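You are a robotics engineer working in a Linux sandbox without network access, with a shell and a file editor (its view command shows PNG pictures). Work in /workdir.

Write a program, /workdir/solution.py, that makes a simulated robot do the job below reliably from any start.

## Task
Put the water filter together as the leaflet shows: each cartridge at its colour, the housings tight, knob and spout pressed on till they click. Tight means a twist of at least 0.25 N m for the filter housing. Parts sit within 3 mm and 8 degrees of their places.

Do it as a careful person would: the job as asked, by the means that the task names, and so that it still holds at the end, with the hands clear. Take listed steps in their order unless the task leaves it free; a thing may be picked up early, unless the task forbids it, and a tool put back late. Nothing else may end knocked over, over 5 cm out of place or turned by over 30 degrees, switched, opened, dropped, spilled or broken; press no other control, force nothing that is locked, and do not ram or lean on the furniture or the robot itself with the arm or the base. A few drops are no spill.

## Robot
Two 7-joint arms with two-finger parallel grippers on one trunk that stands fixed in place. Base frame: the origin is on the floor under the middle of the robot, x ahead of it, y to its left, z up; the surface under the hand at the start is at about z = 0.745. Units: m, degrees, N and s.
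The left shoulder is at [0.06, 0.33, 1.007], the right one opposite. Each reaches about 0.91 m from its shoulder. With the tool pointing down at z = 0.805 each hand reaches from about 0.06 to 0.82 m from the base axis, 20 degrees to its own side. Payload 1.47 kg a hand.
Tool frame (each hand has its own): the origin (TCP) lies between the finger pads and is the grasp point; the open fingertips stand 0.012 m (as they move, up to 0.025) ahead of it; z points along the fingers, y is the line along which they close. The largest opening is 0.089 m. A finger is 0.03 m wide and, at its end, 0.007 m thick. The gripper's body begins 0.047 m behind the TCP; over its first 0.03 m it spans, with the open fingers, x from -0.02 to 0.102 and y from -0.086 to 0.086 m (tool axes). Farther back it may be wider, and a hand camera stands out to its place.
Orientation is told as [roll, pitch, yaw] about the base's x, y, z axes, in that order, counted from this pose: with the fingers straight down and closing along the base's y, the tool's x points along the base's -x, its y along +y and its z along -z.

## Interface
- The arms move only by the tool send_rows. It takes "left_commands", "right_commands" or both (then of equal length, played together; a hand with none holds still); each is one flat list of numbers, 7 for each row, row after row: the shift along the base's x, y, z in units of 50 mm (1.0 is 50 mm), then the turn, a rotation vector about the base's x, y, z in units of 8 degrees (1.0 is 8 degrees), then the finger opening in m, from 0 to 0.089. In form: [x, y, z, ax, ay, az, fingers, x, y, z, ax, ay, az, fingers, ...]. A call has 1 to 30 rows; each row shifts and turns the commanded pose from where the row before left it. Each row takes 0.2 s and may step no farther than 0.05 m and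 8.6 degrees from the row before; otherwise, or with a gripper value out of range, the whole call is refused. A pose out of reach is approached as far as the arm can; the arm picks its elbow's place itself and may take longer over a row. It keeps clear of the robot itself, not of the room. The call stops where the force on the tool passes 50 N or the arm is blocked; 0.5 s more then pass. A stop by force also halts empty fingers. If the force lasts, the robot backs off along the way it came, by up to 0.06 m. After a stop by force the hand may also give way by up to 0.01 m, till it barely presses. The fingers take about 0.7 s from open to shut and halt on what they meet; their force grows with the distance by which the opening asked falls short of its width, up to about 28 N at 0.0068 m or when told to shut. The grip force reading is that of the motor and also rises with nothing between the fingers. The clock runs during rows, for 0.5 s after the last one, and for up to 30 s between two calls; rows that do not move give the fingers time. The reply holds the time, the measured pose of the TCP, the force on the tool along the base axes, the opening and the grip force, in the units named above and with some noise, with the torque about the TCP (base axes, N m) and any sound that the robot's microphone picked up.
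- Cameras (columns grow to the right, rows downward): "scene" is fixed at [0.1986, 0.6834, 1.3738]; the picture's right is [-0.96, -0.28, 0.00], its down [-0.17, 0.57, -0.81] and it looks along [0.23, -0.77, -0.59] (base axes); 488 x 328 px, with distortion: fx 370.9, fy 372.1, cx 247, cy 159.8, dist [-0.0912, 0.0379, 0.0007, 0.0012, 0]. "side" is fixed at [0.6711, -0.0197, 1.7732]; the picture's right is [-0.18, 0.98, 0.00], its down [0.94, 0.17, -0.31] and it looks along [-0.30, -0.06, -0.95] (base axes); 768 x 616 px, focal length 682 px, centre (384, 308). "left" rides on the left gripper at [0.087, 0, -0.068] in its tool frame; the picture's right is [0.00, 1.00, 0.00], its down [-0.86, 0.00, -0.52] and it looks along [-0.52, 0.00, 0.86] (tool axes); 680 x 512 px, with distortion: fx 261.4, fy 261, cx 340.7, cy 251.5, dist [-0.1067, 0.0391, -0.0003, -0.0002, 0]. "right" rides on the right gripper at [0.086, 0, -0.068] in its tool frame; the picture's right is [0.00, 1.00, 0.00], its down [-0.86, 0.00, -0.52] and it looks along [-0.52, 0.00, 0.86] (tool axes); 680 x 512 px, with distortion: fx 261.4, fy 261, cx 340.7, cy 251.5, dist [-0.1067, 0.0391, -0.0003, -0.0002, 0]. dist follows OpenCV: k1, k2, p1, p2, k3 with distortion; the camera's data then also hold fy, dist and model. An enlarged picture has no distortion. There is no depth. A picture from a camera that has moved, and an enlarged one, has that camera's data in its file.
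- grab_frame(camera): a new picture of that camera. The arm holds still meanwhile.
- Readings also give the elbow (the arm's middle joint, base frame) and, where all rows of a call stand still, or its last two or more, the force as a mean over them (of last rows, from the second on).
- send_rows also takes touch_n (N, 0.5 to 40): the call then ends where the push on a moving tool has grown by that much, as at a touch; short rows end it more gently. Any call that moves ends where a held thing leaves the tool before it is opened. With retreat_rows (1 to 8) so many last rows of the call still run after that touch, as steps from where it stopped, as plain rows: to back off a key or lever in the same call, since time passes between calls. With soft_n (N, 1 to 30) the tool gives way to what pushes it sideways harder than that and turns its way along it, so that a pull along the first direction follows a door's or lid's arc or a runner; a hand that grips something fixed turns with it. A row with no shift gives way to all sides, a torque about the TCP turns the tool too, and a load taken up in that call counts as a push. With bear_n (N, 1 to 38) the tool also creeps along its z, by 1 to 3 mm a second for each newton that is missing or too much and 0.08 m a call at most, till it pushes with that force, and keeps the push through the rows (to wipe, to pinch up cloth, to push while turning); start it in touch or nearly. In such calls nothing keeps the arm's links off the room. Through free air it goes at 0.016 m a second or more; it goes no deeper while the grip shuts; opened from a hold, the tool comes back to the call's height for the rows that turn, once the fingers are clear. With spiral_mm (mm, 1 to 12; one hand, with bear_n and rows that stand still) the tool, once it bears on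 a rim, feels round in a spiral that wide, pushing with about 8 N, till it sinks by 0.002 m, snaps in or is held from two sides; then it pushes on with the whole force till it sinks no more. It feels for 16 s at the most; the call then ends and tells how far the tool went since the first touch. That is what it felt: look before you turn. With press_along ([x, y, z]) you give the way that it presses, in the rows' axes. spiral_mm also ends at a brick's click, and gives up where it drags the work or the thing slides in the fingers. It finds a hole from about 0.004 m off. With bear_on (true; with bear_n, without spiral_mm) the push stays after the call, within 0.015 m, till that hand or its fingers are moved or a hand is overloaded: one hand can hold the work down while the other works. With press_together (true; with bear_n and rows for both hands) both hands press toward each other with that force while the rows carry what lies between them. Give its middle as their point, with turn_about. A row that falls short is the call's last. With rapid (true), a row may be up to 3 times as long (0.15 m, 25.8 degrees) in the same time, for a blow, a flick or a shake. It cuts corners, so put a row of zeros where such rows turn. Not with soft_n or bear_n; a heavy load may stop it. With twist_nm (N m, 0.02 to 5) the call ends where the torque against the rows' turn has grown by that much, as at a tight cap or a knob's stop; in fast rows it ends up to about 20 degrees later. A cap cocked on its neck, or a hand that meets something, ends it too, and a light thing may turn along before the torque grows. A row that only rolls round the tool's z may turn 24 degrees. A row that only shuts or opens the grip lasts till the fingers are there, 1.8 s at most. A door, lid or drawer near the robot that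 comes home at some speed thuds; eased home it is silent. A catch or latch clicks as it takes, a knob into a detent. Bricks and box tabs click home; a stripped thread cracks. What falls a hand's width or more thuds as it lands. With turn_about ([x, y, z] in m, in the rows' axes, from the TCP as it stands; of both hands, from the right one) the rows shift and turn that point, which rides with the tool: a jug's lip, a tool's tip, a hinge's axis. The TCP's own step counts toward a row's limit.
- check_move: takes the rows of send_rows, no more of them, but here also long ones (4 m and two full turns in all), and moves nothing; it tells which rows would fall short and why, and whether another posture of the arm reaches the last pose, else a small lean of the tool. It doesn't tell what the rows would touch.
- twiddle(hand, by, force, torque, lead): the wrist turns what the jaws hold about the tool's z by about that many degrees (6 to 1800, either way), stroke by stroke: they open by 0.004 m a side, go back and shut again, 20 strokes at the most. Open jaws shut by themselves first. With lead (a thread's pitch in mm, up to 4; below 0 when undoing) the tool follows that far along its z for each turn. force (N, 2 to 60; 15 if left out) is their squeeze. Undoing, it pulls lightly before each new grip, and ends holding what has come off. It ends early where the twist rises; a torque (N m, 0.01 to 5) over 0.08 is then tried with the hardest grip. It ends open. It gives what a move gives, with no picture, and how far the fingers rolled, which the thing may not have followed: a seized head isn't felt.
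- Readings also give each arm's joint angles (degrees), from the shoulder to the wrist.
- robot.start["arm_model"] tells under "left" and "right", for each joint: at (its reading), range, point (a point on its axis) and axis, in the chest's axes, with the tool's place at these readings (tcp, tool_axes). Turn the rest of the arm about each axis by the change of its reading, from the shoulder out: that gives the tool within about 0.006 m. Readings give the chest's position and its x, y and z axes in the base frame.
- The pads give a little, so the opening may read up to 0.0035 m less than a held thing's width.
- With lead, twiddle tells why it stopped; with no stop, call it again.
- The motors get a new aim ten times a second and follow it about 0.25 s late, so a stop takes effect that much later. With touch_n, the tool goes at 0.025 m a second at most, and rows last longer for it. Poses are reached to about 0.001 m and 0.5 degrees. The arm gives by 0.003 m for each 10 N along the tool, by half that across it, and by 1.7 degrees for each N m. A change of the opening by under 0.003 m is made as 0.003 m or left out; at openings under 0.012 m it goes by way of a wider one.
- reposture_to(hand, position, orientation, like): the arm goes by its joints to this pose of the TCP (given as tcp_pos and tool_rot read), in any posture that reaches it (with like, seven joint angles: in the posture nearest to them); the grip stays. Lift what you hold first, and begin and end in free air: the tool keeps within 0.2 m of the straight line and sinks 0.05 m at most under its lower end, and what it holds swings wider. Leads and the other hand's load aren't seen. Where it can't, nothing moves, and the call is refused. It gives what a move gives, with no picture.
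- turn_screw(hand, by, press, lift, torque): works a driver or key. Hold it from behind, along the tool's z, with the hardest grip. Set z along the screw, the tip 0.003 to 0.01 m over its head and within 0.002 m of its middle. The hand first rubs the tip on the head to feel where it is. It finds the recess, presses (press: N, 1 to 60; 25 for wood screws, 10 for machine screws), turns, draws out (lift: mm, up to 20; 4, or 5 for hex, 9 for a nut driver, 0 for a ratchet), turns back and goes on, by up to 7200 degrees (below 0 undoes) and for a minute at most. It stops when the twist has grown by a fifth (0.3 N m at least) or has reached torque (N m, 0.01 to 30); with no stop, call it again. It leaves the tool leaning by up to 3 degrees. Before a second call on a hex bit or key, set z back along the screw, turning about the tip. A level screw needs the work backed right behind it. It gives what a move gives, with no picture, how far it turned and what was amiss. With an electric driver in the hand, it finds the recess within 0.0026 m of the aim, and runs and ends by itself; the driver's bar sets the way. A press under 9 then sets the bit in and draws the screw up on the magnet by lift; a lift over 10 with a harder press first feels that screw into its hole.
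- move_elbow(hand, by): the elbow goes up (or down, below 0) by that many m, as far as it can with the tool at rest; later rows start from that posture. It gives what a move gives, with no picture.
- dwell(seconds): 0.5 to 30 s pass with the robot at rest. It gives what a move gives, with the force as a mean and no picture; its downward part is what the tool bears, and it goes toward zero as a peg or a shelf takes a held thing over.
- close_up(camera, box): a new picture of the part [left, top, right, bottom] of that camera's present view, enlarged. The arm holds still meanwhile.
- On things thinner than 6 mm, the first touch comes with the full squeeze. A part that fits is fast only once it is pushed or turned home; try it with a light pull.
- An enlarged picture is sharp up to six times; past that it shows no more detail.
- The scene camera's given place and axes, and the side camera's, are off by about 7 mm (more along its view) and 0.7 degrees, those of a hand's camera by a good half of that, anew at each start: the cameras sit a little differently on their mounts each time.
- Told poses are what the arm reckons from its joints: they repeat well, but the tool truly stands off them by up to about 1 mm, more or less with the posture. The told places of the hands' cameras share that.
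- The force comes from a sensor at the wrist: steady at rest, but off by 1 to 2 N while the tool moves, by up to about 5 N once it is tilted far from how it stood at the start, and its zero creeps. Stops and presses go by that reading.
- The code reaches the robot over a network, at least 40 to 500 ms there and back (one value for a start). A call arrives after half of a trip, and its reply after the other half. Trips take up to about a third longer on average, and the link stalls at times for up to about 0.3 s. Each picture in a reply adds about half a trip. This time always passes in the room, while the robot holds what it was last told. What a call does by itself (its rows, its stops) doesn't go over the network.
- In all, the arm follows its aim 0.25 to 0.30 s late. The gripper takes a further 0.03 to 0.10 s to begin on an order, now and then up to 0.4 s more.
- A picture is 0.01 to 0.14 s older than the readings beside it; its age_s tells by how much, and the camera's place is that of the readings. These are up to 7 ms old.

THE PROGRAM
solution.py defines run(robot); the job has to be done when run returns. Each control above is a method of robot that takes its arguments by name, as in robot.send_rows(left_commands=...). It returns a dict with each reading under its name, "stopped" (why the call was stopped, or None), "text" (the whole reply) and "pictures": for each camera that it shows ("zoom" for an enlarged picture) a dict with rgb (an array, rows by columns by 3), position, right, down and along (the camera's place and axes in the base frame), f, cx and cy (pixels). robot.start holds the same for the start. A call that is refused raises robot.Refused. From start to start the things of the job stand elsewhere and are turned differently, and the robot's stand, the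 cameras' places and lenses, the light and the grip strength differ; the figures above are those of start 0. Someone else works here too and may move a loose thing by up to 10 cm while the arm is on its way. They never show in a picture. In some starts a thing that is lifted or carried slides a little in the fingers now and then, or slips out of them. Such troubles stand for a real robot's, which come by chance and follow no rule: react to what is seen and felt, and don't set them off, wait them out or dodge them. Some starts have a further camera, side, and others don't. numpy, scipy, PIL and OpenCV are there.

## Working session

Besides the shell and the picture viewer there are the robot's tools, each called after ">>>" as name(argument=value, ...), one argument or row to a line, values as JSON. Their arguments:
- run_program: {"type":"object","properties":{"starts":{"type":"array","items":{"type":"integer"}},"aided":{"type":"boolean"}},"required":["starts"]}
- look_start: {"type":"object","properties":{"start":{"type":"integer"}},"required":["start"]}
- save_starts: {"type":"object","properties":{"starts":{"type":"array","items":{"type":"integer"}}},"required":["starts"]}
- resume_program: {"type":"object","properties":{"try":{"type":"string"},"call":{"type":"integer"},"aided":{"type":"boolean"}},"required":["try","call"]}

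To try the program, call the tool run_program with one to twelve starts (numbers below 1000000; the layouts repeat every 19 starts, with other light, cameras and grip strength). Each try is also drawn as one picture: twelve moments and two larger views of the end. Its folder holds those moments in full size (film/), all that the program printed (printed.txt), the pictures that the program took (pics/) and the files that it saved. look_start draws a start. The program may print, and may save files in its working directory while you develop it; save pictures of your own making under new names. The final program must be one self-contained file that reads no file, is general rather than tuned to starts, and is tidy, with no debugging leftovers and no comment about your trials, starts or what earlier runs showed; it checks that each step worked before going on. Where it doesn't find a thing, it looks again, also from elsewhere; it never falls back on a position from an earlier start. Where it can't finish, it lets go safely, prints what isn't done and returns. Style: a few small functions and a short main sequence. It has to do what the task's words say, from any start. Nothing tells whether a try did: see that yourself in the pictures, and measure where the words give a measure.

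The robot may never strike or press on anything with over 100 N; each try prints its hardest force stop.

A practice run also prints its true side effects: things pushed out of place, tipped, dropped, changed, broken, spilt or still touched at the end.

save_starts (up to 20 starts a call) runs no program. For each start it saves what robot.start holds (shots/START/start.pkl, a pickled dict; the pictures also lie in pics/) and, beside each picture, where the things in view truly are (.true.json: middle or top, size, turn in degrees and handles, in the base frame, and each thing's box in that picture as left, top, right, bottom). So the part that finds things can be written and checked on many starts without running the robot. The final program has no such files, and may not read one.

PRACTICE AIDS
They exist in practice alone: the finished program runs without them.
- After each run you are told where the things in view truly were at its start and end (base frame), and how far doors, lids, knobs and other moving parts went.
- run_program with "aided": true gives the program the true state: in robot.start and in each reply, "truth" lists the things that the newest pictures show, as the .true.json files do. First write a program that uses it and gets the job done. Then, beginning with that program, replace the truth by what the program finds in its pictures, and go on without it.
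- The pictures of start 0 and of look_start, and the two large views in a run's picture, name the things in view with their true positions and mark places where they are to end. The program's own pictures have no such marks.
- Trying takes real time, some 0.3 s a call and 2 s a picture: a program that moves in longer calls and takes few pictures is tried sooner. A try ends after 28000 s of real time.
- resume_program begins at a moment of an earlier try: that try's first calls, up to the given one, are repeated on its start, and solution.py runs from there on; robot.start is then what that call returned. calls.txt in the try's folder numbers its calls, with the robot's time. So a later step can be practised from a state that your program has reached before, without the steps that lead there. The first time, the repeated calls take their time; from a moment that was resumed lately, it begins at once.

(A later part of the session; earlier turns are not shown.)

```bash
cd /workdir; sed -n 860,1280p solution.py
```

```text
                [Grip((0, 0, z), width, 0.040, lean, spin, depth=0.005) for z, width in ((0.055, 0.012), (0.0125, 0.021))
                 for lean in (90, -90) for spin in (90, 270)],
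         **{shape: [Grip((0, 0, 0.065), 0.034, 0.054, lean) for lean in LEANS] +
                   [Grip((0, 0, z), 0.034, 0.050, lean, depth=0.007) for z in (0.037, 0.012) for lean in SIDEWAYS]
            for shape in CARTRIDGES.values()}}
PUSHES = {KNOB: [Grip((0, 0, 0.02), 0, 0)],
          SPOUT: [Grip((0.03, 0, 0.16), 0, 0, 0, spin) for spin in range(0, 360, 45)]}


def standoff(thing, hold):
    """How far the tool has to draw back to be clear of a thing and have it in view."""
    return 0.06 - hold(thing.shape.cloud)[:, 2].min()


def stance(bench, arm, thing, hold, opening, obstacles, lift=0.03):
    """The cost of having a thing in this hold where it is, and the best twist about the thing's axis for that."""
    options, back, parked = [], standoff(thing, hold), bench.parking(bench.partner(arm))
    for spin in range(0, 360, 10) if thing.shape.round else (0,):
        pose = thing.pose @ Pose(R=euler(spin)) @ hold.inverse()
        tilt, stretch = angle(pose.axis, -UP), max(map(arm.stretch, (pose, pose.back(back), pose + lift * UP)))
        if tilt < (62 if pose.p[2] < 1 else 100) and stretch < REACH and np.hypot(*(pose.p - parked.p)[:2]) > 0.21:
            options.append((tilt / 15 + max(0, stretch - 0.58) / 0.03 + abs(arm.bearings(pose)[1]) / 120, spin, pose))
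    best, hand = (np.inf, None), gripper_cloud(opening)
    for cost, spin, pose in sorted(options, key=itemgetter(0)):
        if cost < best[0]:
            way, floor = bench.way_up(arm, pose, thing), pose(hand)[:, 2].min()
            points = np.vstack([place(hand) for place in (*way[:7:2], pose.back(back / 2), pose.back(back))] +
                               [(place @ hold)(thing.shape.cloud[::9]) for place in way[1:]
                                if np.linalg.norm((place.p - pose.p)[:2]) > 0.003])
            near = obstacles[(obstacles[:, 2] > floor - 0.001) & (np.linalg.norm(obstacles - pose.p, axis=1) < 0.35)]
            gap = min(0.025, points[:, 1].min() - bench.wall, cKDTree(near).query(points, distance_upper_bound=0.03)[0].min())
            cost += (0.025 - gap) / 0.004
            if cost < best[0] and gap > 0.001 and floor > TABLE:
                low, high = arm.posture(pose), arm.posture(way[-1])
                if low is not None and high is not None and np.abs(low - high).max() < 1.5:
                    best = cost, Pose(R=euler(spin))
    return best


def choose(bench, things, grips, arms, seat=None, more=()):
    """The best thing, arm, grip and tool pose in the thing's frame; if it can be, one that also serves at the seat.

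    An arm that has been to a thing before without success is less welcome.
    """
    options = []
    for thing in things:
        obstacles = np.vstack([bench.obstacles(thing), *more])
        for arm, grip in product(arms, grips):
            cost, twist = stance(bench, arm, thing, grip.hold, grip.opening, obstacles)
            cost += 0.2 * grips.index(grip) + 3 * sum(np.linalg.norm(thing.middle - visit) < 0.02 for visit in arm.visits)
            if twist and cost < min([option[0] for option in options] + [np.inf]):
                cost += min(20, seat.stance(bench, arm, grip, grip.hold, thing)[0]) if seat else 0
                options.append((cost, thing, arm, grip, twist @ grip.hold.inverse()))
    if not options:
        raise Blocked("no hand can get at it")
    return min(options, key=itemgetter(0))[1:]


class Seat:
    """Where a shape is let go: at `offset` from `base`, after going down over it by `depth`; it then sinks by `drop`."""

    def __init__(self, shape, base, offset, depth, drop=0.0, yaw=0):
        self.shape, self.base, self.offset = shape, base, Pose(offset, euler(yaw))
        self.hover, self.drop = depth + 0.02, drop
        self.part = Thing(shape, self.pose)

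    @property
    def pose(self):
        return self.base.pose @ self.offset

    def holds(self, thing):
        """Whether this thing rests in the seat."""
        return thing.shape is self.shape and thing.is_at(self.pose + -self.drop * UP)

    def stance(self, bench, arm, grip, hold, *apart):
        obstacles = bench.obstacles(self.base, *apart)
        return stance(bench, arm, Thing(self.shape, self.pose), hold, grip.opening, obstacles, self.hover)


# ---------------------------------------------------------------- handling

IN_HAND = (0.002, 0.001, 0.002, 0.01, 0.04, 0.02)      # how a held thing may differ from a first guess
LEVEL = (0.002, 0.002, 0, 0, 0, 0.002)                 # the same for a thing whose height is known


def approach(bench, arm, thing, grasp, opening):
    """Brings the hand to where it has a thing in view and can go straight in to the grasp."""
    arm.visits.append(thing.middle)
    bench.make_room(arm)
    arm.grip(opening)
    bench.travel(arm, (thing.pose @ grasp).back(standoff(thing, grasp.inverse())))


def find_again(bench, arm, thing):
    """Makes sure from close by that a thing lies as expected, and corrects its pose."""
    before, span = thing.pose, thing.shape.length * np.hypot(*thing.pose.axis[:2])
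    view = arm.look(2 if span < 0.1 else 1)
    support = thing.search([view], Pose(thing.middle), ON_TABLE, bench.others(thing))
    if support < 0.6 * thing.support or np.linalg.norm(thing.pose.p - before.p) > 0.015:
        thing.pose = before
        raise Trouble("it is not where it was")


def close_in(arm, thing, grasp):
    """Goes straight in to a grasp, feeling for anything in the way."""
    pose = thing.pose @ grasp
    arm.settle(pose.back(standoff(thing, grasp.inverse()) - 0.02))
    if not arm.move(pose.back(0.005), touch_n=5):
        arm.move(pose, step=0.002, touch_n=5)
    if np.linalg.norm(pose.p - arm.pose.p) > 0.003:
        raise Trouble("the fingers met something on the way in")


def seize(arm, thing, grip, grasp):
    close_in(arm, thing, grasp)
    if abs(arm.grip(0) - grip.width) > 0.004:
        arm.grip(grip.opening)
        raise Trouble("the fingers did not close on it")
    arm.held, arm.hold, arm.style, arm.origin = thing, arm.pose.inverse() @ thing.pose, grip, thing.pose


def let_go(arm):
    """Opens the fingers and draws back; gives the thing that was held."""
    thing, arm.held = arm.held, None
    thing.pose = arm.pose @ arm.hold
    arm.grip(min(arm.style.opening, arm.style.width * 1.45))
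    arm.go(arm.pose.back(standoff(thing, arm.hold)), step=0.015)
    return thing


def pick_up(bench, things, seat=None):
    """Picks up the handiest of these things; gives the arm that holds it."""
    thing, arm, grip, grasp = choose(bench, things, GRIPS[things[0].shape], bench.arms, seat)
    approach(bench, arm, thing, grasp, grip.opening)
    find_again(bench, arm, thing)
    seize(arm, thing, grip, grasp)
    bench.loose.remove(thing)
    bench.rise(arm)
    return arm


def take(bench, seat):
    """Picks up a part for a seat, after moving another part out of its way if need be."""
    things = [thing for thing in bench.loose if thing.shape is seat.shape]
    if not things:
        raise Trouble("it is not in sight")
    with suppress(Blocked):
        return pick_up(bench, things, seat)
    others = [thing for thing in bench.loose if thing not in things and gaps(thing, things[0]).min() < 0.08]
    for neighbour in sorted(others, key=lambda thing: gaps(thing, things[0]).min())[:1]:
        if bench.examine(neighbour):
            set_down(bench, pick_up(bench, [neighbour]))
    return pick_up(bench, things, seat)


def meeting(bench, giver, taker):
    """Where to hold a part out so that both hands lean alike."""
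    shape, options = giver.held.shape, []
    pitch = angle(giver.hold.axis, -UP) / 2
    for yaw, spin in product((90, 70, 110), (0,) if shape.round else range(0, 360, 90)):
        axes = euler(taker.side * yaw, pitch) @ euler(spin)
        thing = Thing(shape, Pose((0.42, 0.09 - 0.04 * taker.side, 1.07), axes) @ Pose((0, 0, -shape.length / 2)))
        cost, twist = stance(bench, giver, thing, giver.hold, giver.style.opening, bench.obstacles())
        options.append((cost + abs(yaw - 90) / 20, thing.pose @ (twist or Pose())))
    return min(options, key=itemgetter(0))[1]


def hand_over(bench, giver, seat):
    """Holds out a part that was not upright, for the other hand to take it by its top; gives that arm."""
    taker, thing = bench.partner(giver), giver.held
    thing.pose = meeting(bench, giver, taker)
    offer = thing.pose @ giver.hold.inverse()
    hand = [offer(gripper_cloud(opening)) for opening in (giver.style.width, giver.style.opening)]
    _, _, grip, grasp = choose(bench, [thing], [grip for grip in GRIPS[thing.shape] if grip.from_top], [taker], seat, hand)
    bench.travel(giver, offer)
    taker.grip(grip.opening)
    taker.swing((thing.pose @ grasp).back(0.18))
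    taker.go((thing.pose @ grasp).back(standoff(thing, grip.hold)))
    if thing.search([taker.look()], Pose(offer.p), (0.003,) * 3 + (0.04,) * 3) < 0.3:
        raise Trouble("it does not sit in the fingers as it should")
    seize(taker, thing, grip, grasp)
    let_go(giver)
    return taker


def line_up(bench, arm, seat, twist):
    """Hovers over a seat and lines the held part up with it by sight; gives the tool's pose at the seat."""
    part = arm.held
    for _ in range(4):
        view, part.pose, base = arm.look(), arm.pose @ arm.hold, Thing(seat.base.shape, seat.base.pose)
        if part.search([view], arm.pose, IN_HAND) < 0.45:
            raise Trouble("it does not sit in the fingers as it should")
        if base.fit([view], Pose(seat.pose.p), LEVEL, others=bench.others(seat.base) + [part]) < 0.4:
            if base.shape is not MANIFOLD:
                raise Trouble(f"the {base.shape.name} does not show clearly")
            base = seat.base      # it is fixed, and only hidden by the part
        arm.hold = arm.pose.inverse() @ part.pose
        goal = base.pose @ seat.offset @ twist @ arm.hold.inverse()
        arm.settle(goal + seat.hover * UP)
        if np.linalg.norm(arm.pose.p - view.tool.p) < 0.0015:
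            break
    return goal


def lower(arm, goal):
    """Pushes the held part down into its seat, feeling round for the way in if it stays on a rim."""
    for feel in ({}, {}, dict(spiral_mm=4), dict(spiral_mm=6)):
        arm.move(arm.pose + min(0, goal.p[2] - arm.pose.p[2]) * UP, step=0.002, touch_n=4)
        arm.send([np.zeros(6)] * 10, bear_n=15, press_along=[0, 0, -1], **feel)
        if abs(arm.read("opening") - arm.style.width) > 0.004:
            raise Trouble("it has left the fingers")
        if arm.pose.p[2] < goal.p[2] + 0.002:
            return
    if arm.pose.p[2] > goal.p[2] + 0.0055:      # a part that is nearly in would drag its seat up with it
        raise Trouble("it does not go into its seat")


def catch_thread(arm, goal):
    """Sets a housing down on its boss and slides it round there till the start of the thread holds it from two sides."""
    if arm.move(goal + 0.004 * UP, step=0.002, touch_n=4):
        lower(arm, goal)
    spiral = [0.004 * share * euler(860 * share)[0] - 0.0005 * UP for share in np.sqrt(np.linspace(0, 1, 29))]
    for _ in range(3):
        arm.move(arm.pose + (goal.p[2] - 0.008 - arm.pose.p[2]) * UP, step=0.001, touch_n=3)
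        start = arm.pose
        held = arm.send([np.r_[slide, 0, 0, 0] for slide in np.diff(spiral, axis=0, prepend=0)], touch_n=4)
        if arm.move(arm.pose + 0.0045 * euler(heading(start.p - arm.pose.p))[:, 0], step=0.001, touch_n=4) and held:
            return
    raise Trouble("its thread does not catch")


def check_seated(bench, arm, part, pose):
    """Makes sure by sight that a part has come to rest at this pose."""
    part.pose = pose
    support = part.search([arm.look()], pose, ON_TABLE, bench.others(part))
    if support < 0.4 or not part.is_at(pose):
        part.pose = pose
        raise Trouble("it does not sit in its place")


def put(bench, arm, seat):
    """Brings the held part to its seat and lets go of it there."""
    bench.make_room(arm)
    _, twist = seat.stance(bench, arm, arm.style, arm.hold)
    if not twist:
        raise Trouble("this hand does not reach its place")
    bench.travel(arm, seat.pose @ twist @ arm.hold.inverse() + seat.hover * UP)
    goal = line_up(bench, arm, seat, twist)
    if seat.drop:
        arm.move(goal, step=0.002, touch_n=3)
    elif seat.shape is HOUSING:
        catch_thread(arm, goal)
    else:
        lower(arm, goal)
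    bench.loose.append(arm.held)
    check_seated(bench, arm, let_go(arm), seat.pose + -seat.drop * UP)


def set_down(bench, arm):
    """Stands the held part on a free spot, or else puts it back, or else lowers it onto a free spot as it hangs."""
    part, obstacles = arm.held, bench.obstacles()
    spots = grid((bench.corner[0] + 0.08, 0.64), (bench.wall + 0.15, 0.33), (TABLE, TABLE), step=0.03)
    room = np.minimum(cKDTree(obstacles[:, :2]).query(spots[:, :2])[0], 0.11) - 0.02 * np.abs(spots[:, 1])
    spots = spots[np.argsort(-room)[:6]]
    goal = Pose(spots[0] + arm.hold(part.shape.cloud)[:, 2].max() * UP, tool_axes())
    for pose in [Pose(spot) for spot in spots if part.shape.round] + [arm.origin]:
        _, twist = stance(bench, arm, Thing(part.shape, pose), arm.hold, arm.style.opening, obstacles)
        if twist:
            goal = pose @ twist @ arm.hold.inverse()
            break
    bench.make_room(arm)
    bench.travel(arm, bench.way_up(arm, goal)[-1])
    with suppress(Trouble):      # it is let go wherever it touches down
        bench.travel(arm, goal + 0.04 * UP)
        lower(arm, goal)
    bench.loose.append(let_go(arm))


def touch_top(arm, pose):
    """Feels for the top of a part with the shut fingertips; gives how far it stands above this pose of the tool."""
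    arm.grip(0)
    arm.settle(pose + 0.012 * UP)
    arm.move(pose + -0.004 * UP, step=0.001, touch_n=3)
    return arm.pose.p[2] - pose.p[2]


def screw(bench, seat):
    """Screws a housing that stands on its boss down till it is tight."""
    housing, home = seat.part, seat.pose + -0.0088 * UP
    _, arm, grip, grasp = choose(bench, [housing], GRIPS[HOUSING][:1], bench.arms)
    approach(bench, arm, housing, grasp, grip.opening)
    check_seated(bench, arm, housing, Pose((*home.p[:2], housing.pose.p[2]), housing.pose.R))
    housing.pose.p = (housing.pose.p + (*home.p[:2], housing.pose.p[2])) / 2
    close_in(arm, housing, grasp)
    for _ in range(3):
        if "torque" in str(arm.call("twiddle", hand=arm.name, by=1440, force=25, torque=0.4, lead=3)):
            break
    else:
        raise Trouble("it does not get tight")
    housing.pose.p[2] = home.p[2]
    arm.grip(grip.opening)
    arm.go(arm.pose.back(standoff(housing, grip.hold)))
    excess = touch_top(arm, Pose(home((0, 0, 0.141 + fingertip(0))), arm.pose.R))
    arm.go(arm.pose + 0.03 * UP)
    if abs(excess) > 0.002:
        raise Trouble("it is tight, but not all the way down")


def press(bench, seat, part):
    """Pushes a part home with the shut fingertips, toward its foot and harder and harder, till it clicks."""
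    _, arm, _, grasp = choose(bench, [part], PUSHES[part.shape], bench.arms)
    approach(bench, arm, part, grasp, 0)
    check_seated(bench, arm, part, seat.pose)
    above, pose, tare = arm.pose, part.pose @ grasp, arm.read("wrist_force")
    line, shift = unit(pose.back(-fingertip(0)).p - part.pose.p), np.zeros(3)
    touch_top(arm, pose)
    while not arm.clicks and arm.pose.p[2] > pose.p[2] - 0.006:
        push = arm.read("wrist_force") - tare
        if np.linalg.norm(push) > 46:
            break
        step = 3e-4 * (push - (push @ line) * line) - 0.0012 * line
        if arm.send([np.r_[step, 0, 0, 0], np.zeros(6)]):
            break
        shift += step
    if not arm.state["stopped"]:
        arm.send([np.r_[-shift / 4, 0, 0, 0]] * 4)
    arm.go(above)
    if not arm.clicks:
        raise Trouble("it does not click")
    check_seated(bench, arm, part, seat.pose)


# ---------------------------------------------------------------- the job

def read_labels(views, manifold):
    """The colours of the labels beside the three bosses."""
    labels = [manifold.pose(grid((-0.040, -0.034), (y - 0.018, y + 0.018), (0, 0), step=0.003)) for _, y in BOSSES]

    def amount(colour, points):
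        return sum(np.sum(view.sample(view.shares[colour], view.project(points)[None]) * view.sees(points)) for view in views)
    return max(permutations(CARTRIDGES), key=lambda colours: sum(map(amount, colours, labels)))


def prepare(bench, attempt):
    """Finds everything; gives the seats in the order of the leaflet."""
    views = bench.survey(attempt)
    bench.find_edges(views)
    bench.manifold = manifold = scan(views, MANIFOLD, bench.corner, (0.75, 0.3), 0.003)[0][1]
    for arm in bench.arms:
        bench.calibrate(arm)
    bench.take_stock(views)
    cartridges = [Seat(CARTRIDGES[colour], manifold, (*boss, 0.012), 0.018)
                  for boss, colour in zip(BOSSES, read_labels(views, manifold))]
    return [*(Seat(RING, manifold, (*boss, 0.0232), 0.008, drop=0.0232) for boss in BOSSES), *cartridges,
            *(Seat(STOPPER, seat.part, (0, 0, 0.088), 0.007) for seat in cartridges),
            *(Seat(HOUSING, manifold, (*boss, 0.0128), 0.113) for boss in BOSSES),
            Seat(KNOB, manifold, (*KNOB_PIN, 0), 0.012), Seat(SPOUT, manifold, (*SPOUT_PIN, 0), 0.016, yaw=-90)]


def install(bench, attempt, seat):
    """Brings a part to its seat, unless one is there already, and makes it fast."""
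    if attempt:
        bench.take_stock(bench.survey(attempt), seat.shape)
    if seat.part not in bench.fitted:
        if not any(map(seat.holds, bench.loose)):
            arm = take(bench, seat)
            bench.forget_clicks()
            put(bench, arm if arm.style.from_top else hand_over(bench, arm, seat), seat)
        placed = min(bench.loose, key=lambda thing: not seat.holds(thing))
        if seat.shape in PUSHES and not any(arm.clicks for arm in bench.arms):
            press(bench, seat, placed)
        seat.part.pose = placed.pose
        bench.loose.remove(placed)
        bench.fitted.append(seat.part)
    if seat.shape is HOUSING:
        screw(bench, seat)


def clear_hands(bench):
    """Lets go of whatever is held, safely, and lifts both hands away."""
    for arm in sorted(bench.arms, key=lambda arm: arm.held is not None):
        if arm.held and arm.grip(0) > arm.style.width / 2:
            set_down(bench, arm)
        arm.held = None
        if arm.pose.axis[2] > -0.85:
            arm.go(arm.pose.back(0.08))
        bench.rise(arm)


def insist(bench, name, step, *arguments):
    """Does a step; after trouble, frees the hands and tries again."""
    for attempt in range(7):
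        try:
            if attempt:
                clear_hands(bench)
            return step(bench, attempt, *arguments)
        except Trouble as trouble:
            print(f"Trouble with the {name}: {trouble}")
    raise Trouble(f"the {name} and all that comes after it")


def run(robot):
    bench = Bench(robot)
    try:
        for seat in insist(bench, "first look", prepare):
            bench.forget_clicks()
            insist(bench, seat.shape.name, install, seat)
    except Trouble as trouble:
        print("Not done:", trouble)
    for _ in range(3):
        with suppress(Trouble):
            return clear_hands(bench)
```

>>> run_program(
  starts=[74,75,76,77,78,79],
)

```text
start 74: the program ran to its end; ended at 1780 s after 662 calls; force stops 0; side effects: none; picture: runs/048_start74/film.png
truly, at the start (base frame, m): seal ring middle [0.332, 0.021, 0.758], turned 5.0 degrees; sediment cartridge middle [0.426, 0.111, 0.792], turned 154.0 degrees; cartridge stopper middle [0.558, -0.135, 0.757], turned 156.0 degrees; seal ring middle [0.34, -0.066, 0.758], turned 5.0 degrees; carbon cartridge middle [0.523, 0.276, 0.792], turned -30.0 degrees; cartridge stopper middle [0.41, 0.192, 0.757], turned 128.0 degrees; seal ring middle [0.348, -0.153, 0.758], turned 5.0 degrees; ceramic cartridge middle [0.338, 0.111, 0.792], turned 156.0 degrees; cartridge stopper middle [0.563, 0.02, 0.757], turned 32.0 degrees; filter housing middle [0.666, -0.358, 0.771], turned 90.0 degrees; filter housing middle [0.502, -0.439, 0.771], turned 45.0 degrees; filter housing middle [0.435, -0.298, 0.771], turned -74.0 degrees; swan spout middle [0.55, -0.24, 0.835], turned -90.0 degrees; tap knob middle [0.327, -0.314, 0.755], turned 19.0 degrees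; leaflet middle [0.718, -0.063, 0.878], turned -86.0 degrees; seal rest middle [0.34, -0.066, 0.75], turned -85.0 degrees
truly, at the end (base frame, m): seal ring middle [0.425, -0.065, 0.777], turned -73.0 degrees; sediment cartridge middle [0.425, 0.02, 0.834], turned 148.0 degrees; cartridge stopper middle [0.426, -0.15, 0.888], turned -114.0 degrees; seal ring middle [0.425, 0.02, 0.777], turned -12.0 degrees; carbon cartridge middle [0.425, -0.065, 0.834], turned -66.0 degrees; cartridge stopper middle [0.426, 0.019, 0.888], turned 108.0 degrees; seal ring middle [0.425, -0.15, 0.777], turned -63.0 degrees; ceramic cartridge middle [0.425, -0.15, 0.834], turned 126.0 degrees; cartridge stopper middle [0.426, -0.065, 0.886], turned 33.0 degrees; filter housing middle [0.425, 0.02, 0.85], turned 166.0 degrees; filter housing middle [0.425, -0.065, 0.85], turned 157.0 degrees; filter housing middle [0.425, -0.15, 0.85], turned -179.0 degrees; swan spout middle [0.448, -0.256, 0.854], turned -92.0 degrees; tap knob middle [0.399, -0.228, 0.785], turned -84.0 degrees; spout stand middle [0.55, -0.225, 0.759], turned -90.0 degrees; ribbed roller middle [0.305, 0.36, 0.765], turned -90.0 degrees
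Trouble with the housing: it is not where it was

start 75: the program ran to its end; ended at 674 s after 316 calls; force stops 0; side effects: none; picture: runs/048_start75/film.png
truly, at the start (base frame, m): seal ring middle [0.46, 0.167, 0.758], turned -3.0 degrees; sediment cartridge middle [0.761, 0.246, 0.792], turned -72.0 degrees; cartridge stopper middle [0.449, 0.384, 0.757], turned 98.0 degrees; seal ring middle [0.456, 0.081, 0.758], turned -3.0 degrees; carbon cartridge middle [0.655, 0.331, 0.792], turned 64.0 degrees; cartridge stopper middle [0.816, 0.371, 0.757], turned -77.0 degrees; seal ring middle [0.453, -0.006, 0.758], turned -3.0 degrees; ceramic cartridge middle [0.633, 0.256, 0.792], turned -156.0 degrees; cartridge stopper middle [0.707, 0.087, 0.757], turned -157.0 degrees; filter housing middle [0.644, -0.162, 0.815], turned -25.0 degrees; filter housing middle [0.616, -0.254, 0.771], turned -79.0 degrees; filter housing middle [0.482, -0.263, 0.771], turned 0.0 degrees; swan spout middle [0.678, -0.068, 0.835], turned -103.0 degrees; tap knob middle [0.427, -0.097, 0.755], turned 99.0 degrees; brown studded roller middle [0.465, 0.585, 0.76], turned -90.0 degrees; red studded roller middle [0.47, 0.66, 0.76], turned -90.0 degrees
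truly, at the end (base frame, m): seal ring middle [0.575, 0.17, 0.777], turned 13.0 degrees; sediment cartridge middle [0.761, 0.246, 0.792], turned -72.0 degrees; cartridge stopper middle [0.449, 0.384, 0.757], turned 98.0 degrees; seal ring middle [0.575, 0.085, 0.777], turned 3.0 degrees; carbon cartridge middle [0.655, 0.331, 0.792], turned 64.0 degrees; cartridge stopper middle [0.816, 0.371, 0.757], turned -77.0 degrees; seal ring middle [1.003, 0.413, 0.773], turned -179.0 degrees; ceramic cartridge middle [0.633, 0.256, 0.792], turned -156.0 degrees; cartridge stopper middle [0.707, 0.087, 0.757], turned -157.0 degrees; filter housing middle [0.644, -0.162, 0.815], turned -25.0 degrees; filter housing middle [0.616, -0.254, 0.771], turned -79.0 degrees; filter housing middle [0.482, -0.263, 0.771], turned 0.0 degrees; swan spout middle [0.678, -0.068, 0.835], turned -103.0 degrees; tap knob middle [0.427, -0.097, 0.755], turned 99.0 degrees; spout stand middle [0.681, -0.053, 0.759], turned -103.0 degrees; seal rest middle [0.457, 0.081, 0.75], turned -92.0 degrees
Trouble with the ring: stopped in row 4 (right hand): the held thing left the tool; the commanded pose is now the measured one
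Trouble with the ring: it is not in sight
Trouble with the ring: it is not in sight
Trouble with the ring: it is not in sight
Trouble with the ring: it is not in sight
Trouble with the ring: it is not in sight
Trouble with the ring: it is not in sight
Not done: the ring and all that comes after it

start 76: the program ran to its end; ended at 1340 s after 575 calls; force stops 0; side effects: none; picture: runs/048_start76/film.png
truly, at the start (base frame, m): seal ring middle [0.332, -0.007, 0.758], turned -2.0 degrees; sediment cartridge middle [0.528, 0.166, 0.792], turned 140.0 degrees; cartridge stopper middle [0.542, -0.041, 0.757], turned 111.0 degrees; seal ring middle [0.33, -0.094, 0.758], turned -2.0 degrees; carbon cartridge middle [0.619, 0.256, 0.792], turned 172.0 degrees; cartridge stopper middle [0.647, 0.167, 0.757], turned 6.0 degrees; seal ring middle [0.327, -0.181, 0.758], turned -2.0 degrees; ceramic cartridge middle [0.348, 0.191, 0.792], turned 145.0 degrees; cartridge stopper middle [0.417, 0.276, 0.757], turned 171.0 degrees; filter housing middle [0.542, -0.284, 0.815], turned 3.0 degrees; filter housing middle [0.441, -0.25, 0.815], turned 0.0 degrees; filter housing middle [0.395, -0.377, 0.771], turned 115.0 degrees; swan spout middle [0.52, -0.178, 0.835], turned -94.0 degrees; tap knob middle [0.307, -0.28, 0.755], turned -72.0 degrees; seal rest middle [0.33, -0.094, 0.75], turned -92.0 degrees; leaflet middle [0.705, -0.147, 0.878], turned -94.0 degrees
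truly, at the end (base frame, m): seal ring middle [0.426, 0.07, 0.777], turned 4.0 degrees; sediment cartridge middle [0.425, 0.07, 0.834], turned 120.0 degrees; cartridge stopper middle [0.426, 0.07, 0.886], turned 131.0 degrees; seal ring middle [0.425, -0.015, 0.777], turned -10.0 degrees; carbon cartridge middle [0.425, -0.015, 0.834], turned 142.0 degrees; cartridge stopper middle [0.425, -0.1, 0.888], turned -25.0 degrees; seal ring middle [0.425, -0.1, 0.777], turned -2.0 degrees; ceramic cartridge middle [0.425, -0.1, 0.834], turned 114.0 degrees; cartridge stopper middle [0.425, -0.015, 0.887], turned 141.0 degrees; filter housing middle [0.425, -0.015, 0.85], turned 68.0 degrees; filter housing middle [0.425, 0.07, 0.85], turned 34.0 degrees; filter housing middle [0.425, -0.1, 0.85], turned 157.0 degrees; swan spout middle [0.449, -0.206, 0.854], turned -90.0 degrees; tap knob middle [0.399, -0.178, 0.785], turned 169.0 degrees; spout stand middle [0.521, -0.162, 0.759], turned -94.0 degrees; leaflet middle [0.705, -0.147, 0.878], turned -94.0 degrees

start 77: the program ran to its end; ended at 1419 s after 639 calls; force stops 0; side effects: none; picture: runs/048_start77/film.png
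truly, at the start (base frame, m): seal ring middle [0.435, 0.148, 0.758], turned -1.0 degrees; sediment cartridge middle [0.666, 0.189, 0.792], turned -19.0 degrees; cartridge stopper middle [0.522, 0.366, 0.757], turned 63.0 degrees; seal ring middle [0.433, 0.061, 0.758], turned -1.0 degrees; carbon cartridge middle [0.559, 0.269, 0.792], turned 19.0 degrees; cartridge stopper middle [0.738, 0.265, 0.757], turned -8.0 degrees; seal ring middle [0.431, -0.026, 0.758], turned -1.0 degrees; ceramic cartridge middle [0.466, 0.243, 0.792], turned -128.0 degrees; cartridge stopper middle [0.683, 0.08, 0.757], turned 53.0 degrees; filter housing middle [0.752, -0.243, 0.771], turned -129.0 degrees; filter housing middle [0.656, -0.266, 0.771], turned 76.0 degrees; filter housing middle [0.493, -0.254, 0.771], turned -6.0 degrees; swan spout middle [0.677, -0.065, 0.835], turned -78.0 degrees; tap knob middle [0.456, -0.13, 0.755], turned -68.0 degrees; seal rest middle [0.433, 0.061, 0.75], turned -91.0 degrees; spout stand middle [0.674, -0.05, 0.759], turned -78.0 degrees
truly, at the end (base frame, m): seal ring middle [0.575, 0.0, 0.777], turned -77.0 degrees; sediment cartridge middle [0.575, 0.17, 0.834], turned -29.0 degrees; cartridge stopper middle [0.575, 0.17, 0.887], turned 43.0 degrees; seal ring middle [0.576, 0.085, 0.777], turned 26.0 degrees; carbon cartridge middle [0.575, 0.085, 0.834], turned 10.0 degrees; cartridge stopper middle [0.576, 0.0, 0.887], turned -27.0 degrees; seal ring middle [0.575, 0.17, 0.777], turned 20.0 degrees; ceramic cartridge middle [0.575, 0.0, 0.834], turned -148.0 degrees; cartridge stopper middle [0.576, 0.085, 0.886], turned 44.0 degrees; filter housing middle [0.575, 0.0, 0.85], turned 154.0 degrees; filter housing middle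 [0.575, 0.085, 0.85], turned 152.0 degrees; filter housing middle [0.575, 0.17, 0.85], turned 179.0 degrees; swan spout middle [0.599, -0.106, 0.854], turned -89.0 degrees; tap knob middle [0.549, -0.078, 0.785], turned 161.0 degrees; spout stand middle [0.674, -0.049, 0.759], turned -78.0 degrees; seal rest middle [0.432, 0.06, 0.75], turned -91.0 degrees

start 78: the program ran to its end; ended at 1827 s after 695 calls; force stops 0; side effects: none; picture: runs/048_start78/film.png
truly, at the start (base frame, m): seal ring middle [0.438, 0.182, 0.758], turned 12.0 degrees; sediment cartridge middle [0.726, 0.267, 0.792], turned 109.0 degrees; cartridge stopper middle [0.747, 0.142, 0.757], turned 113.0 degrees; seal ring middle [0.456, 0.097, 0.758], turned 12.0 degrees; carbon cartridge middle [0.572, 0.34, 0.792], turned 105.0 degrees; cartridge stopper middle [0.423, 0.341, 0.757], turned 7.0 degrees; seal ring middle [0.474, 0.012, 0.758], turned 12.0 degrees; ceramic cartridge middle [0.594, 0.249, 0.792], turned -42.0 degrees; cartridge stopper middle [0.614, 0.45, 0.757], turned -140.0 degrees; filter housing middle [0.686, -0.196, 0.771], turned 177.0 degrees; filter housing middle [0.686, -0.364, 0.771], turned -71.0 degrees; filter housing middle [0.542, -0.247, 0.771], turned -179.0 degrees; swan spout middle [0.753, 0.028, 0.835], turned -52.0 degrees; tap knob middle [0.494, -0.112, 0.755], turned 51.0 degrees; seal rest middle [0.456, 0.097, 0.75], turned -78.0 degrees; ribbed roller middle [0.455, 0.51, 0.765], turned -90.0 degrees
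truly, at the end (base frame, m): seal ring middle [0.575, 0.17, 0.777], turned -29.0 degrees; sediment cartridge middle [0.575, 0.17, 0.834], turned 95.0 degrees; cartridge stopper middle [0.575, 0.0, 0.887], turned 101.0 degrees; seal ring middle [0.575, 0.085, 0.777], turned 26.0 degrees; carbon cartridge middle [0.575, 0.085, 0.834], turned 79.0 degrees; cartridge stopper middle [0.575, 0.17, 0.888], turned -14.0 degrees; seal ring middle [0.574, 0.0, 0.777], turned 6.0 degrees; ceramic cartridge middle [0.575, 0.0, 0.834], turned -130.0 degrees; cartridge stopper middle [0.576, 0.084, 0.887], turned 110.0 degrees; filter housing middle [0.575, 0.17, 0.85], turned -172.0 degrees; filter housing middle [0.575, 0.0, 0.85], turned 29.0 degrees; filter housing middle [0.575, 0.085, 0.85], turned 156.0 degrees; swan spout middle [0.599, -0.106, 0.854], turned -89.0 degrees; tap knob middle [0.549, -0.078, 0.785], turned -79.0 degrees; spout stand middle [0.744, 0.039, 0.759], turned -52.0 degrees; ribbed roller middle [0.455, 0.51, 0.765], turned -90.0 degrees

start 79: the program ran to its end; ended at 1453 s after 652 calls; force stops 0; side effects: none; picture: runs/048_start79/film.png
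truly, at the start (base frame, m): seal ring middle [0.477, 0.168, 0.758], turned 6.0 degrees; sediment cartridge middle [0.718, 0.194, 0.792], turned -158.0 degrees; cartridge stopper middle [0.653, 0.174, 0.757], turned -144.0 degrees; seal ring middle [0.486, 0.081, 0.758], turned 6.0 degrees; carbon cartridge middle [0.577, 0.323, 0.792], turned 8.0 degrees; cartridge stopper middle [0.643, 0.385, 0.757], turned -175.0 degrees; seal ring middle [0.495, -0.005, 0.758], turned 6.0 degrees; ceramic cartridge middle [0.697, 0.261, 0.792], turned 114.0 degrees; cartridge stopper middle [0.761, 0.096, 0.757], turned -70.0 degrees; filter housing middle [0.71, -0.192, 0.771], turned -108.0 degrees; filter housing middle [0.723, -0.291, 0.771], turned -86.0 degrees; filter housing middle [0.523, -0.26, 0.771], turned 151.0 degrees; swan spout middle [0.678, -0.044, 0.835], turned -81.0 degrees; tap knob middle [0.466, -0.089, 0.755], turned 60.0 degrees; brown studded roller middle [0.535, 0.51, 0.76], turned -90.0 degrees; ribbed roller middle [0.455, 0.51, 0.765], turned -90.0 degrees
truly, at the end (base frame, m): seal ring middle [0.574, 0.17, 0.777], turned -5.0 degrees; sediment cartridge middle [0.575, 0.17, 0.834], turned -138.0 degrees; cartridge stopper middle [0.575, 0.0, 0.888], turned -173.0 degrees; seal ring middle [0.575, 0.085, 0.777], turned -17.0 degrees; carbon cartridge middle [0.575, 0.085, 0.834], turned -21.0 degrees; cartridge stopper middle [0.575, 0.17, 0.888], turned 156.0 degrees; seal ring middle [0.576, 0.001, 0.777], turned -35.0 degrees; ceramic cartridge middle [0.575, 0.0, 0.834], turned 94.0 degrees; cartridge stopper middle [0.575, 0.085, 0.886], turned -80.0 degrees; filter housing middle [0.575, 0.085, 0.85], turned 145.0 degrees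; filter housing middle [0.575, 0.0, 0.85], turned 145.0 degrees; filter housing middle [0.575, 0.17, 0.85], turned -173.0 degrees; swan spout middle [0.599, -0.106, 0.854], turned -91.0 degrees; tap knob middle [0.549, -0.078, 0.785], turned 40.0 degrees; spout stand middle [0.676, -0.029, 0.759], turned -81.0 degrees; seal rest middle [0.487, 0.083, 0.75], turned -84.0 degrees
```

View /workdir/runs/048_start75/film.png

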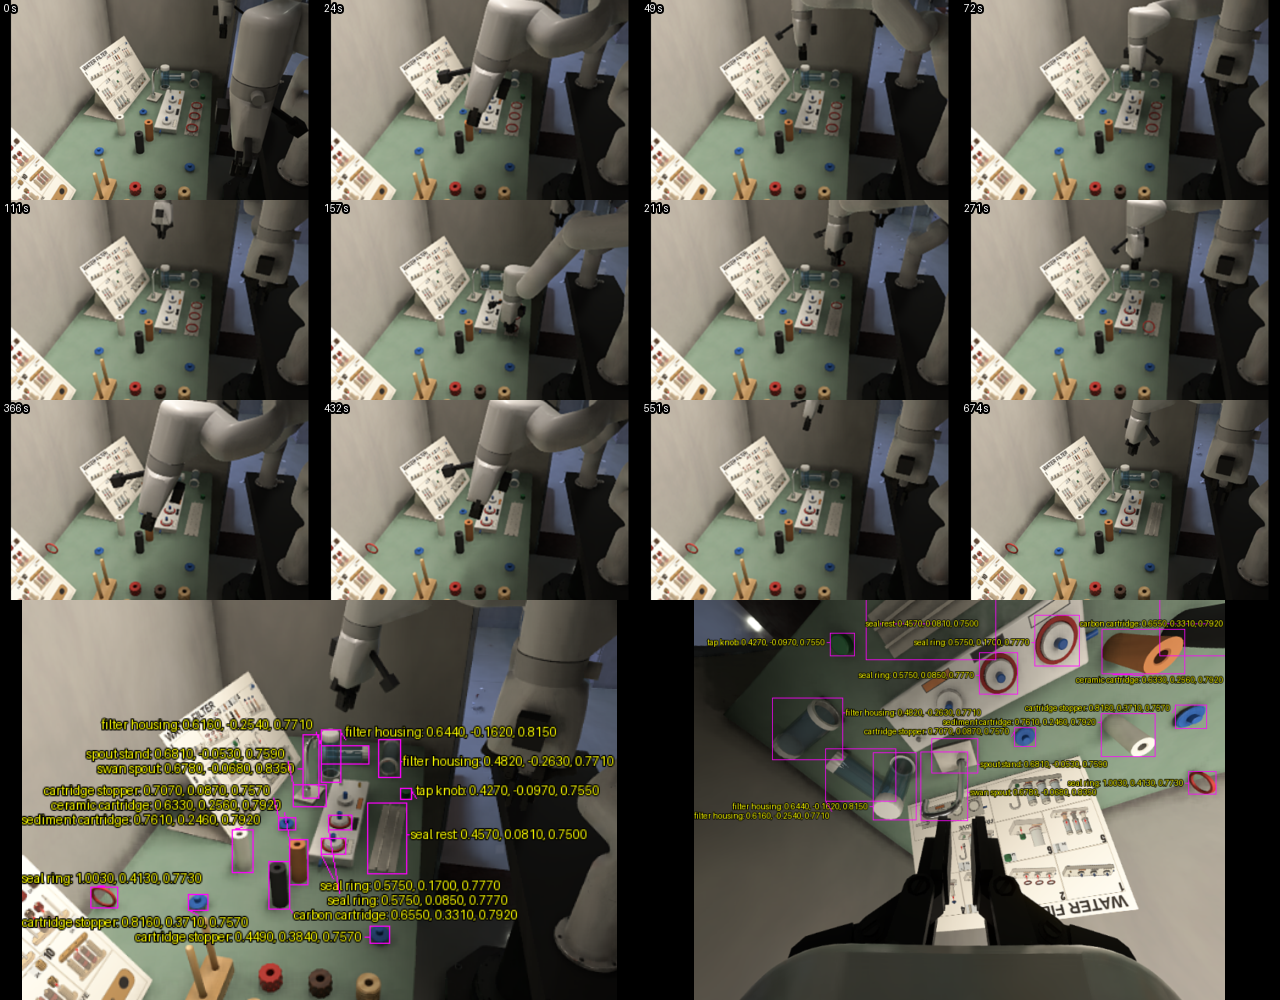

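```bash
cd /workdir; ls runs/048_start75; cat runs/048_start75/printed.txt; sed -n 60,150p runs/048_start75/calls.txt | cut -c1-220
```

```text
calls.txt
film
film.png
pics
printed.txt
solution.py
Trouble with the ring: stopped in row 4 (right hand): the held thing left the tool; the commanded pose is now the measured one
Trouble with the ring: it is not in sight
Trouble with the ring: it is not in sight
Trouble with the ring: it is not in sight
Trouble with the ring: it is not in sight
Trouble with the ring: it is not in sight
Trouble with the ring: it is not in sight
Not done: the ring and all that comes after it
60 113.0 s close_up
61 118.2 s reposture_to
62 119.2 s send_rows
63 120.3 s send_rows
64 120.4 s close_up
65 132.1 s reposture_to
66 133.1 s send_rows
67 134.1 s send_rows
68 137.5 s reposture_to
69 148.6 s send_rows
70 148.7 s close_up
71 149.8 s send_rows
72 150.8 s send_rows
73 151.9 s send_rows
74 152.9 s send_rows
75 154.2 s send_rows
76 155.7 s send_rows
77 156.7 s send_rows
78 160.0 s send_rows
79 161.4 s reposture_to
80 170.5 s send_rows
81 170.6 s close_up
82 171.7 s send_rows
83 172.8 s send_rows
84 173.8 s send_rows
85 174.8 s send_rows
86 178.5 s send_rows
87 179.9 s send_rows
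88 181.3 s send_rows
89 181.4 s close_up
90 182.7 s send_rows
91 185.4 s send_rows
92 187.3 s reposture_to
93 199.2 s send_rows
94 199.3 s close_up
95 200.4 s send_rows
96 201.4 s send_rows
97 202.5 s send_rows
98 203.5 s send_rows
99 204.9 s send_rows
100 206.3 s send_rows
101 207.6 s send_rows
102 210.8 s send_rows
103 212.3 s reposture_to
104 221.4 s send_rows
105 221.5 s close_up
106 221.6 s close_up
107 221.8 s close_up
108 223.4 s send_rows
109 224.5 s send_rows
110 225.5 s send_rows
111 226.6 s send_rows
112 230.2 s send_rows
113 231.2 s send_rows
114 232.7 s send_rows
115 232.8 s close_up
116 232.9 s close_up
117 233.1 s close_up
118 235.9 s send_rows
119 239.3 s reposture_to
120 240.4 s send_rows
121 241.4 s send_rows
122 244.0 s reposture_to
123 255.0 s send_rows
124 255.1 s close_up
125 256.2 s send_rows
126 257.3 s send_rows
127 258.4 s send_rows
128 259.4 s send_rows
129 260.7 s send_rows
130 262.2 s send_rows
131 263.2 s send_rows
132 266.4 s send_rows
133 268.2 s reposture_to
134 271.4 s send_rows
135 272.2 s send_rows
136 273.9 s send_rows
137 274.8 s send_rows
138 275.8 s send_rows
139 278.2 s reposture_to
140 280.1 s send_rows
141 283.9 s reposture_to
142 285.0 s send_rows
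143 285.1 s grab_frame
144 285.2 s grab_frame
145 287.0 s reposture_to
146 288.0 s send_rows
147 290.1 s reposture_to
148 291.9 s send_rows
149 292.0 s grab_frame
150 292.2 s grab_frame
```

```bash
cd /workdir; for d in runs/*/; do if [ -f $d/printed.txt ]; then n=$(grep -c -i "left the tool\|left the fingers\|sit in the fingers" $d/printed.txt); nd=$(grep -c "Not done" $d/printed.txt); if [ $n -gt 0 -o $nd -gt 0 ]; then echo "$d slips=$n notdone=$nd :: $(grep -i "left the tool\|left the fingers\|sit in the fingers" $d/printed.txt | sed 's/; the commanded.*//; s/Trouble with the //' | cut -c1-70 | tr '\n' '|' | cut -c1-260)"; fi; fi; done; ls runs | wc -l
```

```text
runs/009_start0/ slips=1 notdone=0 :: shut l [0.3389, 0.0488, 0.773] [1.4, 25.2, 0.9] F [0.7, 0.7, 2.8] T [0|
runs/014_start0/ slips=1 notdone=0 :: TROUBLE ring stopped in row 12 (right hand): the held thing left the t|
runs/015_start5/ slips=1 notdone=0 :: 449 Trouble: stopped in row 13 (right hand): the held thing left the t|
runs/024_start46/ slips=1 notdone=0 :: 468 stopper: stopped in row 10 (left hand): the held thing left the to|
runs/024_start52/ slips=1 notdone=0 :: 193 ring: stopped in row 12 (right hand): the held thing left the tool|
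runs/028_start2/ slips=1 notdone=0 :: 1324 spout: it does not sit in the fingers as it should put>line_up | |
runs/028_start47/ slips=1 notdone=0 :: 387 stopper: stopped in row 7 (left hand): the held thing left the too|
runs/029_start52/ slips=1 notdone=0 :: 405 ring: stopped in row 6 (right hand): the held thing left the tool |
runs/029_start8/ slips=0 notdone=1 :: 
runs/036_start39/ slips=1 notdone=0 :: 332 ring: stopped in row 2 (left hand): the held thing left the tool t|
runs/037_start47/ slips=1 notdone=0 :: 431 stopper: stopped in row 13 (left hand): the held thing left the to|
runs/038_start5/ slips=1 notdone=0 :: 327 sediment cartridge: stopped in row 12 (left hand): the held thing |
runs/039_start60/ slips=1 notdone=0 :: stopper: stopped in row 8 (left hand): the held thing left the tool|
runs/039_start61/ slips=1 notdone=0 :: carbon cartridge: stopped in row 5 (left hand): the held thing left th|
runs/039_start65/ slips=1 notdone=0 :: housing: stopped in row 5 (right hand): the held thing left the tool|
runs/042_start68/ slips=1 notdone=0 :: 159 ring: stopped in row 6 (right hand): the held thing left the tool |
runs/042_start70/ slips=1 notdone=0 :: 317 ring: stopped in row 10 (right hand): the held thing left the tool|
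runs/048_start75/ slips=1 notdone=1 :: ring: stopped in row 4 (right hand): the held thing left the tool|
110
```

```bash
cd /workdir; cat dev/hooks.py | head -80; cat dev/t_main.py; cat dev/t_plan.py | head -70; cat dev/ed.py
```

```text
# ---- development hooks
import pickle, time
LOG=[]; NOTES=[]; B=[None]; CALLS=[0]
def now(): return max(a.state['time_s'] for a in B[0].arms)
def note(*a): NOTES.append(f'{now():.0f} c{CALLS[0]} '+' '.join(str(x) for x in a))
_vinit=View.__init__
def vinit(self,arm,picture):
    _vinit(self,arm,picture); self.index=len(LOG); CALLS[0]+=1
    LOG.append(dict({k:v for k,v in picture.items() if k!='rgb'},jpg=cv2.imencode('.png',np.uint16(picture['rgb']*256) if np.median(picture['rgb'])<20 else np.uint8(picture['rgb']))[1],arm=arm.name,p=arm.pose.p,R=arm.pose.R,opening=self.opening,mount=(arm.mount.p,arm.mount.R),t=arm.state['time_s'],fits=[]))
View.__init__=vinit
def logged(f):
    def fit(self,views,*a,**k):
        import sys; who=sys._getframe(1).f_code.co_name
        p0=self.pose; t0=time.process_time(); s=f(self,views,*a,**k)
        if who not in('<listcomp>','likely','attempt','leaflet_clouds') and len(views)<3:
            for v in views: LOG[v.index]['fits'].append((self.shape.name,(p0.p,p0.R),(self.pose.p,self.pose.R),s))
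            note('  fit',who,f'v{views[0].index}',self.shape.name[:9],f'{s:.2f}','d',((self.pose.p-p0.p)*1000).round(1),'r',Rotation.from_matrix(self.pose.R@p0.R.T).as_rotvec(degrees=True).round(1),'at',self.pose.p.round(4),f'tilt {angle(self.pose.axis,UP):.0f}')
        return s
    return fit
Thing.fit=logged(Thing.fit); Thing.search=logged(Thing.search)
_call=Arm.call
def call(self,control,**k):
    CALLS[0]+=1; t=self.state['time_s']; s=_call(self,control,**k)
    opt={a:b for a,b in k.items() if a in('touch_n','bear_n','spiral_mm','by')}
    if 'leant' in self.state['text']: _print('LEANT',now(),control,[l for l in self.state['text'].split('\n') if 'leant' in l],self.read('joint angles'))
    if s or (opt and opt!={'touch_n':10}) or self.state.get('heard') or np.abs(self.read('wrist_force')).max()>6: note('  ',self.name[0],control,opt,self.pose.p.round(4),'F',self.read('wrist_force'),'o',self.read('opening'),str(s or '')[:110],self.state.get('heard') or '')
    return s
Arm.call=call
def trace(name):
    f=globals()[name]
    def g(*a,**k):
        t0=time.process_time(); r=f(*a,**k); x=''
        if name=='choose': x=f'{r[0].shape.name} {r[0].middle.round(3)} {r[1].name} tilt {angle((r[0].pose@r[3]).axis,-UP):.0f} roll {r[1].bearings(r[0].pose@r[3])[1]:.0f} cpu {time.process_time()-t0:.1f}'
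        if name=='seize': x=f'{a[0].read("opening")} {a[0].hold.p.round(4)}'
        if name=='touch_top': x=f'{r*1000:.1f}'
        if name=='lower': x=f'{((a[0].pose.p-a[1].p)*1000).round(1)}'
        note(name,x); return r
    globals()[name]=g
for n in('choose','seize','lower','hand_over','put','screw','press','touch_top'): trace(n)
def dump(**more):
    b=B[0]; more.update(mounts={a.name:(a.mount.p,a.mount.R) for a in b.arms},manifold=b.manifold and (b.manifold.pose.p,b.manifold.pose.R))
    pickle.dump(LOG,open('log.pkl','wb')); pickle.dump(more,open('more.pkl','wb')); open('notes.txt','w').write('\n'.join(NOTES)+'\n')
_run=run; _Bench=Bench.__init__
def binit(self,robot): _Bench(self,robot); B[0]=self
Bench.__init__=binit
_print=print; SEEN=[]
def print(*a):
    import traceback,sys
    tb=sys.exc_info()[2]; where='>'.join(f.name for f in traceback.extract_tb(tb) if f.name not in('g','run','install','insist')) if tb else ''
    note('#####',*a,where); _print(f'{now():.0f}',' '.join(map(str,a)).replace('; the commanded pose is now the measured one','')[:110],where,'|',CUR[0])
    if tb:
        SEEN.append((CUR[0],where))
        if SEEN.count(SEEN[-1])>=MAXREP: raise SystemError('stop')
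CUR=['']; MAXREP=5
_install=install
def install(bench,attempt,seat):
    CUR[0]=f'{seat.shape.name[:4]}{seat.offset.p[1]:+.2f}' if seat.shape is not STOPPER else 'stop-'+seat.base.shape.name[:3]; note('=====',CUR[0]); _install(bench,attempt,seat)
_ts=Bench.take_stock
def ts(self,V,*a):
    _ts(self,V,*a); note('stock',f'v{V[0].index}',[(t.shape.name[:3],*t.middle.round(3).tolist(),int(angle(t.pose.axis,UP))) for t in self.loose])
Bench.take_stock=ts
def run(robot):
    try: _run(robot)
    except SystemError: pass
    finally: dump()
from ds import *
import sys,time,t_det
from t_det import SH
def from_truth(i):
    b=bench(i); T=truth(i); U={}
    for t in T: U[(t['name'],round(t['centre'][0]/.03+.37),round(t['centre'][1]/.03+.37))]=t
    T=list(U.values()); m=json.load(open('man.json'))[str(i)]
    b.manifold=Thing(MANIFOLD,Pose((*m,.775))); b.wall=min(b.manifold.pose.p[1]-.52,-.415)
    cl=[b.manifold.pose(grid((-0.05,0.05),(-0.195,0.125),(-0.028,0),step=0.005))]
    for t in T:
        c=np.array(t['centre'])
        if t['name'] in SH:
            sh=SH[t['name']][0]
            if sh is SPOUT: R=euler(t['yaw'],2); p=np.r_[c[:2]-.0285*R[:2,0],.755]
            elif t['tilt']>45: R=euler(t['yaw'],90); p=c-.07*R[:,2]
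            else: R=np.eye(3); p=np.r_[c[:2],t['foot_top_z'][0]]
            th=Thing(sh,Pose(p,R))
            if not any(o.shape is sh and np.linalg.norm(o.middle-th.middle)<.02 for o in b.loose): b.loose.append(th)
    b.clutter=np.vstack(cl); return b
def seats(b):
    m=b.manifold; C=[Seat(sh,m,(*p,.012),.018) for p,sh in zip(BOSSES,CARTRIDGES.values())]
    return [*(Seat(RING,m,(*p,.0232),.008,drop=.0232) for p in BOSSES),*C,*(Seat(STOPPER,s.part,(0,0,.088),.007) for s in C),
        *(Seat(HOUSING,m,(*p,.0128),.113) for p in BOSSES),Seat(KNOB,m,(*KNOB_PIN,0),.012),Seat(SPOUT,m,(*SPOUT_PIN,0),.016,yaw=-90)]
def plan(b,C,s):
    t,a,g,G=choose(b,C,GRIPS[s.shape],b.arms,s); c=stance(b,a,t,g.hold,g.opening,b.obstacles(t))[0]
    o=f' {t.shape.name[:3]}{a.name[0].upper()}{angle((t.pose@G).axis,-UP):.0f}:{c:.0f}'; b.loose.remove(t)
    if not g.from_top:
        a.held,a.hold,a.style=t,G.inverse(),g; k=b.arms[a is b.arms[0]]; t.pose=meeting(b,a,k); offer=t.pose@G; a.held=None
        j=a.posture(offer); o+=f'>g{GRIPS[s.shape].index(g)}'+('' if j is not None else 'NOPOSE')
        try: _,a,g,G=choose(b,[t],[x for x in GRIPS[s.shape] if x.from_top],[k],s,[offer(gripper_cloud(w)) for w in(g.width,g.opening)])
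        except Trouble: return o+'TAKEFAIL'
        j2=a.posture((t.pose@G).back(.18)); o+=f't{GRIPS[s.shape].index(g)}'+('' if j2 is not None else 'NOPOSE')
        if VERB: print(o,np.degrees(j).round() if j is not None else j,np.degrees(j2).round() if j2 is not None else j2)
    return o+f'/{s.stance(b,a,g,g.hold)[0]:.0f}'
VERB=False
if __name__=='__main__':
  for i in map(int,sys.argv[1:]):
    b=from_truth(i); o=f'{i}:'; t0=time.time()
    for s in seats(b):
        C=[t for t in b.loose if t.shape is s.shape]
        if not C: o+=' '+s.shape.name[:3]+'?'; b.fitted.append(s.part); continue
        try: o+=plan(b,C,s)
        except Trouble as e: o+=f' {s.shape.name[:3]}FAIL'
        s.part.pose=s.pose+-s.drop*UP; b.fitted.append(s.part)
        if s.shape in PUSHES or s.shape is HOUSING:
            try: choose(b,[s.part],PUSHES.get(s.shape,GRIPS[HOUSING][:1]),b.arms)
            except Trouble: o+=' PUSHFAIL'
    print(o,f'{time.time()-t0:.0f}s',flush=True)
def sub(p,old,new):
    s=open(p).read(); assert s.count(old)==1,(p,old,s.count(old)); open(p,'w').write(s.replace(old,new))
def between(p,a,b,new):
    s=open(p).read(); i=s.index(a); j=s.index(b,i) if b else len(s); open(p,'w').write(s[:i]+new+s[j:])
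```

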